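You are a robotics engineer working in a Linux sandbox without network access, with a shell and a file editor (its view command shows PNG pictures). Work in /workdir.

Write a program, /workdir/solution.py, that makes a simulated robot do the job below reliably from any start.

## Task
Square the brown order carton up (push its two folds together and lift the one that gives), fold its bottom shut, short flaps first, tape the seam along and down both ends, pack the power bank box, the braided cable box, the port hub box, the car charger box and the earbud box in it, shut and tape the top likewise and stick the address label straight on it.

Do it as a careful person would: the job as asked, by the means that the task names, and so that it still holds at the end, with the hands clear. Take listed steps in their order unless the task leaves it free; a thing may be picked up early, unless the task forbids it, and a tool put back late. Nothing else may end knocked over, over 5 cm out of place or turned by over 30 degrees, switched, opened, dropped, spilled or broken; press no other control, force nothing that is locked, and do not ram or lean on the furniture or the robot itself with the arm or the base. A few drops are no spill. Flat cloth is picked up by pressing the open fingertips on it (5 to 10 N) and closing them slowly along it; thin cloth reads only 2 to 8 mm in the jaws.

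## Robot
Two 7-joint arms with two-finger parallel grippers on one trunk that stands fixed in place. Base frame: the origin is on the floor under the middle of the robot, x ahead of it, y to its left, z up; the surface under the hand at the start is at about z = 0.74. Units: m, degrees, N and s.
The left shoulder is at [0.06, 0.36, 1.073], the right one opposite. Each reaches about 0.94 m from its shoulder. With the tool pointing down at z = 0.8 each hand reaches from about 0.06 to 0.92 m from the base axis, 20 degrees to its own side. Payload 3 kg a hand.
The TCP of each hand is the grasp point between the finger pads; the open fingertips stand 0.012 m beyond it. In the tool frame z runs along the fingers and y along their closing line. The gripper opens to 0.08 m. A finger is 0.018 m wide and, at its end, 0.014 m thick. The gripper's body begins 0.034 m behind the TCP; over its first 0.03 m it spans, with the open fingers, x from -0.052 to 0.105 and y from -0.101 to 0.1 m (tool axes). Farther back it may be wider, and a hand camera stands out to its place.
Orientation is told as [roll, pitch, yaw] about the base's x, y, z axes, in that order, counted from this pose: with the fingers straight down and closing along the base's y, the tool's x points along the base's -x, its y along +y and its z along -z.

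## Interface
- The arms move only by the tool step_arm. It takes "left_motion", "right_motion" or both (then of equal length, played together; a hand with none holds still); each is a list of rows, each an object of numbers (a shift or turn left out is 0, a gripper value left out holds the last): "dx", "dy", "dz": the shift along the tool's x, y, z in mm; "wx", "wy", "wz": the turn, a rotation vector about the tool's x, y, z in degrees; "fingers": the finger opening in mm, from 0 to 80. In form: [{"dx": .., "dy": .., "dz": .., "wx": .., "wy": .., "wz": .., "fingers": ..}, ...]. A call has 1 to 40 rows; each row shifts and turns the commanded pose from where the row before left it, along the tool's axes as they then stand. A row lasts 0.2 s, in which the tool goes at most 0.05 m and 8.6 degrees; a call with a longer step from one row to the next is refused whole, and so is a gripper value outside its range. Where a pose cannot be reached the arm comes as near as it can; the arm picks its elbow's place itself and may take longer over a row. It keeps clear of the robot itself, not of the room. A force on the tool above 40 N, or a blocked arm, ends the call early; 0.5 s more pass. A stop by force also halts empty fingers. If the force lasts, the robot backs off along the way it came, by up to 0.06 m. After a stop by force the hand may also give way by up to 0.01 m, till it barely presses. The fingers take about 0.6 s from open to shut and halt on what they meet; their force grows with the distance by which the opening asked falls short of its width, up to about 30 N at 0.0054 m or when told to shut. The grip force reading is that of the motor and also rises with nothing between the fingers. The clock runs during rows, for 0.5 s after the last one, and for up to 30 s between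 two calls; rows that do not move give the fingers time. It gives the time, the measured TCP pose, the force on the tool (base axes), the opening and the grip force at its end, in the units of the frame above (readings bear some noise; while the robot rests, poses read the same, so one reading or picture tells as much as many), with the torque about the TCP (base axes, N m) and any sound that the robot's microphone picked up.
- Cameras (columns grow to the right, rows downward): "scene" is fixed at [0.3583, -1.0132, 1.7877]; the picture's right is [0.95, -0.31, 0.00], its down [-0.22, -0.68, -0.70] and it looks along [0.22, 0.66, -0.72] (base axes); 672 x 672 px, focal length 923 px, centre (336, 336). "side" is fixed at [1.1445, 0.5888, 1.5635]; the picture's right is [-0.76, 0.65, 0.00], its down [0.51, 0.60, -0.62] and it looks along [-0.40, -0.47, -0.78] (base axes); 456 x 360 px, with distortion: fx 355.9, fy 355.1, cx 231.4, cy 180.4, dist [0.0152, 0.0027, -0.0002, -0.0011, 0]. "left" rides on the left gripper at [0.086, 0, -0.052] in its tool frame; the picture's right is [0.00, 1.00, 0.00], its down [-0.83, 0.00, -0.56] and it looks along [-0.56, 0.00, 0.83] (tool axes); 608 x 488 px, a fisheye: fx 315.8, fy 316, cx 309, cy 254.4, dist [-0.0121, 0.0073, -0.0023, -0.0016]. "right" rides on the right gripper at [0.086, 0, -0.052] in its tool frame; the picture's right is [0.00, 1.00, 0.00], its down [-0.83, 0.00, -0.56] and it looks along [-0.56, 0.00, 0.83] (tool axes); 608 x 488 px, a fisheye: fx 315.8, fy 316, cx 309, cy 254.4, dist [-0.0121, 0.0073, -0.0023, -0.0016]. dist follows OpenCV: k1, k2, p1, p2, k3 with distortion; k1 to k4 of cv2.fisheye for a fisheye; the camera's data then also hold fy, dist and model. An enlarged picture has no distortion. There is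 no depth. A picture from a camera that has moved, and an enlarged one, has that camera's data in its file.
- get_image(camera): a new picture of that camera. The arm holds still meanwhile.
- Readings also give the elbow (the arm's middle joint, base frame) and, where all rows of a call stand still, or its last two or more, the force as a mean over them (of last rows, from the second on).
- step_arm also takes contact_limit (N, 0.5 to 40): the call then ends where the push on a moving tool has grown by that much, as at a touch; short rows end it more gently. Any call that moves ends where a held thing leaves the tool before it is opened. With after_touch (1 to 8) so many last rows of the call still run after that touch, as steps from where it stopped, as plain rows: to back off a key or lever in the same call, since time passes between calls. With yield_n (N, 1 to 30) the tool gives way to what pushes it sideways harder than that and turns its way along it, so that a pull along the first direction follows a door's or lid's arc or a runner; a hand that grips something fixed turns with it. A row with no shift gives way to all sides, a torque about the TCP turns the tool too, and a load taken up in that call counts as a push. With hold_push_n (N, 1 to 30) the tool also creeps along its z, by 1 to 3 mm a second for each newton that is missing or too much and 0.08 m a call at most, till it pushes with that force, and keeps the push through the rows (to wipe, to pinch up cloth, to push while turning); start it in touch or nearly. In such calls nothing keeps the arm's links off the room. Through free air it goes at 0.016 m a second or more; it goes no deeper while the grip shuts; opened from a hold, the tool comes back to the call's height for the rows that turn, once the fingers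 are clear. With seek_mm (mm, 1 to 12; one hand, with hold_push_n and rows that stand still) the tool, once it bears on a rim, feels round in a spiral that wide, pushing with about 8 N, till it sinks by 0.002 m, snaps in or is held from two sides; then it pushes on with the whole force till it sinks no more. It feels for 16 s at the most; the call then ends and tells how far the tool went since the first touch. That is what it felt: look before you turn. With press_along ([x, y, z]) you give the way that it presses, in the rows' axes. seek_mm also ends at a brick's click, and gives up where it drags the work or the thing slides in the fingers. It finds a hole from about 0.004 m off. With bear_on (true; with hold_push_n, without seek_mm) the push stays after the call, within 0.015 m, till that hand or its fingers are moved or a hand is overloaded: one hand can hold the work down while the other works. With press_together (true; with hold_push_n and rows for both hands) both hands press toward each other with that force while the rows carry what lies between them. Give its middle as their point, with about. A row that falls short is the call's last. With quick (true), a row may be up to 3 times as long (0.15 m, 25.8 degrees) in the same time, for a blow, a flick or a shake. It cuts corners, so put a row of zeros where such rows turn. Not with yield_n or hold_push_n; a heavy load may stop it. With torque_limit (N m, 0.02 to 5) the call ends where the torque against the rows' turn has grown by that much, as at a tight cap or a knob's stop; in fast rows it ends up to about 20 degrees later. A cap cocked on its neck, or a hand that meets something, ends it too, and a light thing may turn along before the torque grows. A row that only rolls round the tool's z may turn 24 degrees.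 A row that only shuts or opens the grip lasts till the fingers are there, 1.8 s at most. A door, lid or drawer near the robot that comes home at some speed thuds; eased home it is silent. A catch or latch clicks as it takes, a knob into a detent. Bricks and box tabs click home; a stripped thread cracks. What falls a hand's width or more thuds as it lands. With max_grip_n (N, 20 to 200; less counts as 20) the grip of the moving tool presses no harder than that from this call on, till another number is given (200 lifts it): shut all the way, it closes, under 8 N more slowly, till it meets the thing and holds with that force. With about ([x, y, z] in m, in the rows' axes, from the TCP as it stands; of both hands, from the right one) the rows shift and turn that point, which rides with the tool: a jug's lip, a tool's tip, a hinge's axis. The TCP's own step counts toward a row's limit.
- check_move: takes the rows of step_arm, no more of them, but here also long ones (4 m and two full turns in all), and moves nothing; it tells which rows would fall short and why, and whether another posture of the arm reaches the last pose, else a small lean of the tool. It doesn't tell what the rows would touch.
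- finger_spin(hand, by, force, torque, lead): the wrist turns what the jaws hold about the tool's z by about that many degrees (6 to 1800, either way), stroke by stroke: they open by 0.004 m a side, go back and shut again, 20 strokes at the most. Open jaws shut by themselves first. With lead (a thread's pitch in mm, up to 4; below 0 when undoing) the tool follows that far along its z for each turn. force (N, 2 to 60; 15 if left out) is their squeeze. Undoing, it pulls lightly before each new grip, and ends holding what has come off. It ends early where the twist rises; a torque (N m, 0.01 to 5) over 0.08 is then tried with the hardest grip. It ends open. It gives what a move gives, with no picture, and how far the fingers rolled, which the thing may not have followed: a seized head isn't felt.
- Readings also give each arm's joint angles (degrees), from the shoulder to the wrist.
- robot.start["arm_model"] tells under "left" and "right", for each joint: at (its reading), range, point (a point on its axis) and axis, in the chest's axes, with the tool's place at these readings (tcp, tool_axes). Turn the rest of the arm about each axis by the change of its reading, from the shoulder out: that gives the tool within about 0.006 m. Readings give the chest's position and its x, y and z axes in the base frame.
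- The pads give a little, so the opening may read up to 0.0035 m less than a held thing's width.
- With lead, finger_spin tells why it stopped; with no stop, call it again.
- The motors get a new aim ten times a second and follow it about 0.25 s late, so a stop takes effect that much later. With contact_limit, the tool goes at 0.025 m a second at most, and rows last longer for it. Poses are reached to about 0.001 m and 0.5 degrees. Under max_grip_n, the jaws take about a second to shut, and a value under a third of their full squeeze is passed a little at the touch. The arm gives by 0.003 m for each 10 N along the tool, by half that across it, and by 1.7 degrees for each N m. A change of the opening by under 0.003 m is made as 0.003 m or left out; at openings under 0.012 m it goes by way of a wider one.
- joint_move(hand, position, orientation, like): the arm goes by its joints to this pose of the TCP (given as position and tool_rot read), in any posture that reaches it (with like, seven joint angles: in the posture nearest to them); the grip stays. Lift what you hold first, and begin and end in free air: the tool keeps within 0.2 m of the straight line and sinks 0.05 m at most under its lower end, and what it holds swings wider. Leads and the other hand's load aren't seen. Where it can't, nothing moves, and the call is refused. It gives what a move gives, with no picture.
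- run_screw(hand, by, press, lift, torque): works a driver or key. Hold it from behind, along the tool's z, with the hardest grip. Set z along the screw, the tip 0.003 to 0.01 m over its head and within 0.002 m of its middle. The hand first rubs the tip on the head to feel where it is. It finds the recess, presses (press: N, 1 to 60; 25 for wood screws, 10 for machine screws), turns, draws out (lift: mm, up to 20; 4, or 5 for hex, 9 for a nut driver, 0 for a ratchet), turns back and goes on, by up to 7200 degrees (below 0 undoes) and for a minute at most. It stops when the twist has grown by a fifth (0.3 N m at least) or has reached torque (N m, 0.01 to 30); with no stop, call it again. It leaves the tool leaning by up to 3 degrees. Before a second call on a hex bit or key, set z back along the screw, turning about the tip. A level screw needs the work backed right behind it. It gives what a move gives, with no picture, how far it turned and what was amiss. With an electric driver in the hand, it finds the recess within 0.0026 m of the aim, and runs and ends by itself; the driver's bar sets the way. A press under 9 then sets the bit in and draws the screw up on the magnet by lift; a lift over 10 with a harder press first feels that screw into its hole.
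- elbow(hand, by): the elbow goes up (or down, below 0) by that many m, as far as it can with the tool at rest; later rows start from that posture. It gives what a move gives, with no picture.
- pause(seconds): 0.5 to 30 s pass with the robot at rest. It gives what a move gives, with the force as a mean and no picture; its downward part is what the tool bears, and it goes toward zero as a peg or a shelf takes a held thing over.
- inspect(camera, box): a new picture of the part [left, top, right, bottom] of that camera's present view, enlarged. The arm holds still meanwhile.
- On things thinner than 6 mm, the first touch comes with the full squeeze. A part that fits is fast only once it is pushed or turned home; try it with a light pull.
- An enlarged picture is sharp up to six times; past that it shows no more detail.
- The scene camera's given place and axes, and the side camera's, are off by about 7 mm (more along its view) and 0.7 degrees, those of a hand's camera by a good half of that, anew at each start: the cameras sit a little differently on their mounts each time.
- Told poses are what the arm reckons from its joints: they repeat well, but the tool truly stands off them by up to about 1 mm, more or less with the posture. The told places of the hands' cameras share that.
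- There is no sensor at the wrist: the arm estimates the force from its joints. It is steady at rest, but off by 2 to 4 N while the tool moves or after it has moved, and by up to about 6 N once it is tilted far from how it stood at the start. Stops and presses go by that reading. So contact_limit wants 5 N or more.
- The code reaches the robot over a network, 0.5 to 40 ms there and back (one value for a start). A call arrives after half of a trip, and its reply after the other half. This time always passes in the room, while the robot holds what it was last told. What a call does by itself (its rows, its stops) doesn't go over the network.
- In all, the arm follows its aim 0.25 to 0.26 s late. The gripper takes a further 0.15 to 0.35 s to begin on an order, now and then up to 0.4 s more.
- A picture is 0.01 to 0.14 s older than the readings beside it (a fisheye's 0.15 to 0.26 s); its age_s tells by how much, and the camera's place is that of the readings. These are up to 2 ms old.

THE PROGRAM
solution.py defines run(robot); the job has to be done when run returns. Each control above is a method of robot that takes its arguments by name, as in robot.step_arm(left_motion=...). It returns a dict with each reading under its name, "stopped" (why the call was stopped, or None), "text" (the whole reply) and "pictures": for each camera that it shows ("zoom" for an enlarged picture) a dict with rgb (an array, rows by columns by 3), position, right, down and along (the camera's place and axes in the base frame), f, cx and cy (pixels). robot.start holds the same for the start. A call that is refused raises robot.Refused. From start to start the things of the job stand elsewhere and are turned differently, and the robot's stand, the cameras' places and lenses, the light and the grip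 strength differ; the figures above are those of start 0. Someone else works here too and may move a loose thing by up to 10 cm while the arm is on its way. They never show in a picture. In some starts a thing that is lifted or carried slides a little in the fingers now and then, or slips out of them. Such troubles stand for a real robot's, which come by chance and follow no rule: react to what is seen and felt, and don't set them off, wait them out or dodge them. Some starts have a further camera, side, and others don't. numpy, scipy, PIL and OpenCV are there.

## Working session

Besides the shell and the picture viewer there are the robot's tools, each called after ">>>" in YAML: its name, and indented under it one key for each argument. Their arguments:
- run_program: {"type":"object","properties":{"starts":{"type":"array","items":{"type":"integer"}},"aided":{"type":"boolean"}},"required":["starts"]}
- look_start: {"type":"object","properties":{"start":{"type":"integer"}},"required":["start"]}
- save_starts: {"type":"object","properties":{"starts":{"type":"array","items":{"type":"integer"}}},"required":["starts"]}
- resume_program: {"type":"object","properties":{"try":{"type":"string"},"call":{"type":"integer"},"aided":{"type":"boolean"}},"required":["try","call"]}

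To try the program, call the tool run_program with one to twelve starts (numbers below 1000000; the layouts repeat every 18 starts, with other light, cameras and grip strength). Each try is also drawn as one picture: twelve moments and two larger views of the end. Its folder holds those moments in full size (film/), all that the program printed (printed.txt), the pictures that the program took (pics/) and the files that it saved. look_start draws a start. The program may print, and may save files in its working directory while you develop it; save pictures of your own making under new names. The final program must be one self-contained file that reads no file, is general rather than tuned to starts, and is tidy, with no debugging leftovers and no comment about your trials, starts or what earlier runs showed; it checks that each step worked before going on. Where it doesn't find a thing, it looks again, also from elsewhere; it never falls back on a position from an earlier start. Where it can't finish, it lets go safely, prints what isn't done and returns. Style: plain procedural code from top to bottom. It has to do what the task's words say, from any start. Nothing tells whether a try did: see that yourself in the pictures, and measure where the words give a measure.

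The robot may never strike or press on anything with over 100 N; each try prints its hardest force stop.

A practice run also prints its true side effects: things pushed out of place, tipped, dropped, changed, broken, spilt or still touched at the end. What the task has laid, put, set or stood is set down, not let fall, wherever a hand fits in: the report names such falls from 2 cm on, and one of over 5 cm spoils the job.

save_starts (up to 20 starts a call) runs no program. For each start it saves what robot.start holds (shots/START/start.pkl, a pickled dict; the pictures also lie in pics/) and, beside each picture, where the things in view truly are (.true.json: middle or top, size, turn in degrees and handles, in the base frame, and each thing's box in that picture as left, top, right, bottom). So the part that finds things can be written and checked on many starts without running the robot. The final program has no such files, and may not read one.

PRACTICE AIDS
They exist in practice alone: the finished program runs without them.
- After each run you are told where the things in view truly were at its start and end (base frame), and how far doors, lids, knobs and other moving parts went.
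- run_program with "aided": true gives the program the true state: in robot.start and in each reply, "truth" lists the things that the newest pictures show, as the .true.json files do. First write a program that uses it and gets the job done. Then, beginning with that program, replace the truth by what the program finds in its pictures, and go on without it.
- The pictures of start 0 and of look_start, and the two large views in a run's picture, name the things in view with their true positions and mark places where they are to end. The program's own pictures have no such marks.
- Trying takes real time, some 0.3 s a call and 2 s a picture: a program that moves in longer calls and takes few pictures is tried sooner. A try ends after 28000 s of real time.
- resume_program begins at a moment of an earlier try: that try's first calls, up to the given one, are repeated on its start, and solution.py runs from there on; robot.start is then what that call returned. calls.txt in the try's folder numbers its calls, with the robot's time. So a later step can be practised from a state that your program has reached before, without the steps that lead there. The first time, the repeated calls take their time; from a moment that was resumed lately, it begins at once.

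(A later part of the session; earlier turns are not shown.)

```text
truly, at the start (base frame, m): brown order carton middle [0.66, 0.099, 0.742], turned -83.0 degrees; power bank box middle [0.847, 0.272, 0.758], turned -6.0 degrees; brown order carton inside top [0.616, 0.093, 0.833], turned -83.0 degrees; braided cable box middle [0.836, 0.417, 0.753], turned 19.0 degrees; port hub box middle [0.898, -0.252, 0.754], turned 18.0 degrees; car charger box middle [0.62, 0.392, 0.758], turned -16.0 degrees; earbud box middle [0.657, 0.294, 0.759], turned 16.0 degrees; address label middle [0.939, -0.392, 0.815], turned -76.0 degrees; brown order carton left bottom flap middle [0.564, 0.127, 0.749], turned to 0.0 degrees (shut 90.0, open 0.0); brown order carton left wall middle [0.655, 0.139, 0.749], turned to 2.0 degrees (shut 90.0, open 0.0); brown order carton front bottom flap middle [0.565, 0.087, 0.742], turned to 0.0 degrees (shut 90.0, open 0.0); red tape gun middle [0.652, -0.457, 0.769], turned 88.0 degrees; brown order carton left top flap middle [0.747, 0.151, 0.749], turned to 0.0 degrees (shut 90.0, open 0.0); brown order carton front top flap middle [0.756, 0.112, 0.742], turned to 0.0 degrees (shut 90.0, open 0.0)
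truly, at the end (base frame, m): brown order carton middle [0.632, -0.119, 0.792], turned 149.0 degrees; power bank box middle [0.584, 0.001, 0.765], turned 61.0 degrees; brown order carton inside top [0.679, -0.041, 0.748], turned 149.0 degrees; braided cable box middle [0.758, -0.11, 0.76], turned 61.0 degrees; port hub box middle [0.722, -0.068, 0.761], turned -119.0 degrees; car charger box middle [0.657, -0.041, 0.761], turned 59.0 degrees; earbud box middle [0.662, -0.041, 0.798], turned 59.0 degrees; address label middle [0.702, -0.001, 0.845], turned -122.0 degrees; brown order carton front top flap middle [0.655, -0.08, 0.843], turned to 90.0 degrees (shut 90.0, open 0.0); brown order carton left top flap middle [0.75, -0.085, 0.839], turned to 89.7 degrees (shut 90.0, open 0.0); brown order carton right top flap middle [0.604, 0.007, 0.839], turned to 89.7 degrees (shut 90.0, open 0.0); red tape gun middle [0.652, -0.46, 0.769], turned 89.0 degrees; brown order carton back top flap middle [0.698, 0.002, 0.843], turned to 90.0 degrees (shut 90.0, open 0.0); brown order carton left wall middle [0.789, -0.108, 0.792], turned to 88.0 degrees (shut 90.0, open 0.0); brown order carton right wall middle [0.564, 0.029, 0.792], turned to 88.0 degrees (shut 90.0, open 0.0); brown order carton back wall middle [0.722, 0.041, 0.792], turned to 92.0 degrees (shut 90.0, open 0.0)
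truly, parts that move: brown order carton left bottom flap turns from 90 (shut) to 0 (open) degrees: 0 at the start, 0 to 103.1 on the way, 89.7 at the end; brown order carton left wall turns from 90 (shut) to 0 (open) degrees: 2 at the start, 2 to 132.6 on the way, 88 at the end; brown order carton front bottom flap turns from 90 (shut) to 0 (open) degrees: 0 at the start, -70.8 to 90.3 on the way, 90 at the end; brown order carton left top flap turns from 90 (shut) to 0 (open) degrees: 0 at the start, -29.6 to 99.5 on the way, 89.7 at the end; brown order carton front top flap turns from 90 (shut) to 0 (open) degrees: 0 at the start, -71.5 to 90.3 on the way, 90 at the end; brown order carton right bottom flap turns from 90 (shut) to 0 (open) degrees: -0 at the start, -1.6 to 101.2 on the way, 89.7 at the end; brown order carton right wall turns from 90 (shut) to 0 (open) degrees: 2 at the start, 2 to 132.6 on the way, 88 at the end; brown order carton back bottom flap turns from 90 (shut) to 0 (open) degrees: 0 at the start, -72.1 to 90.3 on the way, 90 at the end
The carton is packed, taped and labelled.

start 64: the program ran to its end; ended at 1432 s after 803 calls; force stops 0; side effects: none; picture: runs/110_start64/film.png
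truly, at the start (base frame, m): brown order carton middle [0.692, 0.07, 0.742], turned -98.0 degrees; power bank box middle [0.83, 0.278, 0.758], turned 3.0 degrees; brown order carton inside top [0.648, 0.075, 0.833], turned -98.0 degrees; braided cable box middle [0.865, 0.368, 0.753], turned 5.0 degrees; port hub box middle [0.883, -0.16, 0.754], turned -7.0 degrees; car charger box middle [0.693, 0.39, 0.758], turned 9.0 degrees; earbud box middle [0.686, 0.273, 0.759], turned -19.0 degrees; address label middle [0.797, -0.447, 0.815], turned -111.0 degrees; brown order carton back bottom flap middle [0.573, -0.096, 0.752], turned to 0.0 degrees (shut 90.0, open 0.0); brown order carton back wall middle [0.668, -0.109, 0.752], turned to 178.0 degrees (shut 90.0, open 0.0); brown order carton back top flap middle [0.764, -0.122, 0.752], turned to 0.0 degrees (shut 90.0, open 0.0); red tape gun middle [0.665, -0.444, 0.769], turned 89.0 degrees; brown order carton front bottom flap middle [0.597, 0.082, 0.742], turned to 0.0 degrees (shut 90.0, open 0.0); brown order carton left bottom flap middle [0.606, 0.122, 0.749], turned to 0.0 degrees (shut 90.0, open 0.0)
truly, at the end (base frame, m): brown order carton middle [0.603, -0.081, 0.792], turned 141.0 degrees; power bank box middle [0.572, 0.045, 0.765], turned 53.0 degrees; brown order carton inside top [0.66, -0.009, 0.748], turned 141.0 degrees; braided cable box middle [0.73, -0.082, 0.76], turned 51.0 degrees; port hub box middle [0.701, -0.036, 0.761], turned -128.0 degrees; car charger box middle [0.637, -0.006, 0.761], turned 51.0 degrees; earbud box middle [0.639, -0.009, 0.798], turned 52.0 degrees; address label middle [0.689, 0.028, 0.845], turned -129.0 degrees; brown order carton front top flap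 middle [0.632, -0.045, 0.843], turned to 90.0 degrees (shut 90.0, open 0.0); brown order carton right top flap middle [0.591, 0.048, 0.839], turned to 89.7 degrees (shut 90.0, open 0.0); brown order carton left top flap middle [0.724, -0.062, 0.839], turned to 89.7 degrees (shut 90.0, open 0.0); brown order carton back top flap middle [0.684, 0.031, 0.843], turned to 90.0 degrees (shut 90.0, open 0.0); red tape gun middle [0.662, -0.444, 0.769], turned 90.0 degrees; brown order carton right wall middle [0.555, 0.075, 0.792], turned to 88.0 degrees (shut 90.0, open 0.0); brown order carton back wall middle [0.713, 0.066, 0.792], turned to 92.0 degrees (shut 90.0, open 0.0); brown order carton left wall middle [0.761, -0.089, 0.792], turned to 88.0 degrees (shut 90.0, open 0.0)
truly, parts that move: brown order carton back bottom flap turns from 90 (shut) to 0 (open) degrees: 0 at the start, -71.7 to 90.3 on the way, 90 at the end; brown order carton back wall turns from 90 (shut) to 0 (open) degrees: 178 at the start, 48.8 to 178 on the way, 92 at the end; brown order carton back top flap turns from 90 (shut) to 0 (open) degrees: 0 at the start, -69.7 to 90.3 on the way, 90 at the end; brown order carton front bottom flap turns from 90 (shut) to 0 (open) degrees: 0 at the start, -72.2 to 90.3 on the way, 90 at the end; brown order carton left bottom flap turns from 90 (shut) to 0 (open) degrees: 0 at the start, 0 to 104.4 on the way, 89.7 at the end; brown order carton right wall turns from 90 (shut) to 0 (open) degrees: 2 at the start, 2 to 131.2 on the way, 88 at the end; brown order carton right bottom flap turns from 90 (shut) to 0 (open) degrees: -0 at the start, -0 to 98.9 on the way, 89.7 at the end; brown order carton left wall turns from 90 (shut) to 0 (open)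 degrees: 2 at the start, 2 to 131.2 on the way, 88 at the end
The carton is packed, taped and labelled.

start 47: the program ran to its end; ended at 1185 s after 655 calls; force stops 0; side effects: none; picture: runs/110_start47/film.png
truly, at the start (base frame, m): brown order carton middle [0.73, 0.09, 0.742], turned -90.0 degrees; power bank box middle [0.825, 0.285, 0.758], turned 1.0 degrees; brown order carton inside top [0.685, 0.09, 0.833], turned -90.0 degrees; braided cable box middle [0.83, 0.372, 0.753], turned -1.0 degrees; port hub box middle [0.81, -0.28, 0.754], turned 1.0 degrees; car charger box middle [0.68, 0.372, 0.758], turned -2.0 degrees; earbud box middle [0.685, 0.285, 0.759], turned 2.0 degrees; address label middle [0.815, -0.405, 0.815], turned -90.0 degrees; brown order carton right bottom flap middle [0.638, -0.13, 0.745], turned to -0.0 degrees (shut 90.0, open 0.0); brown order carton right wall middle [0.73, -0.13, 0.745], turned to 2.0 degrees (shut 90.0, open 0.0); brown order carton back bottom flap middle [0.634, -0.09, 0.752], turned to 0.0 degrees (shut 90.0, open 0.0); brown order carton back wall middle [0.73, -0.09, 0.752], turned to 178.0 degrees (shut 90.0, open 0.0); brown order carton right top flap middle [0.822, -0.13, 0.745], turned to -0.0 degrees (shut 90.0, open 0.0); brown order carton back top flap middle [0.826, -0.09, 0.752], turned to 0.0 degrees (shut 90.0, open 0.0); red tape gun middle [0.646, -0.416, 0.769], turned 92.0 degrees; label feeder middle [0.841, -0.405, 0.777], turned -90.0 degrees
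truly, at the end (base frame, m): brown order carton middle [0.631, -0.119, 0.792], turned 150.0 degrees; power bank box middle [0.586, -0.001, 0.765], turned 60.0 degrees; brown order carton inside top [0.677, -0.039, 0.748], turned 150.0 degrees; braided cable box middle [0.758, -0.099, 0.76], turned 61.0 degrees; port hub box middle [0.723, -0.055, 0.761], turned -118.0 degrees; car charger box middle [0.653, -0.039, 0.761], turned 62.0 degrees; earbud box middle [0.657, -0.042, 0.798], turned 60.0 degrees; address label middle [0.698, -0.002, 0.845], turned -120.0 degrees; brown order carton front top flap middle [0.654, -0.079, 0.843], turned to 90.0 degrees (shut 90.0, open 0.0); brown order carton left top flap middle [0.748, -0.082, 0.839], turned to 89.7 degrees (shut 90.0, open 0.0); red tape gun middle [0.641, -0.417, 0.769], turned 92.0 degrees; brown order carton right top flap middle [0.6, 0.006, 0.839], turned to 89.7 degrees (shut 90.0, open 0.0); brown order carton back top flap middle [0.694, 0.003, 0.843], turned to 90.0 degrees (shut 90.0, open 0.0); brown order carton left wall middle [0.789, -0.103, 0.792], turned to 88.1 degrees (shut 90.0, open 0.0); brown order carton back wall middle [0.717, 0.043, 0.792], turned to 91.9 degrees (shut 90.0, open 0.0)
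truly, parts that move: brown order carton right bottom flap turns from 90 (shut) to 0 (open) degrees: -0 at the start, -0.5 to 98.8 on the way, 89.7 at the end; brown order carton right wall turns from 90 (shut) to 0 (open) degrees: 2 at the start, 2 to 132.2 on the way, 88.1 at the end; brown order carton back bottom flap turns from 90 (shut) to 0 (open) degrees: 0 at the start, -72.3 to 90.3 on the way, 90 at the end; brown order carton back wall turns from 90 (shut) to 0 (open) degrees: 178 at the start, 47.8 to 178 on the way, 91.9 at the end; brown order carton right top flap turns from 90 (shut) to 0 (open) degrees: -0 at the start, -72.4 to 99.5 on the way, 89.7 at the end; brown order carton back top flap turns from 90 (shut) to 0 (open) degrees: 0 at the start, -70.8 to 90.3 on the way, 90 at the end; brown order carton left bottom flap turns from 90 (shut) to 0 (open) degrees: 0 at the start, 0 to 103.6 on the way, 89.7 at the end; brown order carton left wall turns from 90 (shut) to 0 (open) degrees: 2 at the start, 2 to 132.2 on the way, 88.1 at the end
The carton is packed, taped and labelled.
```

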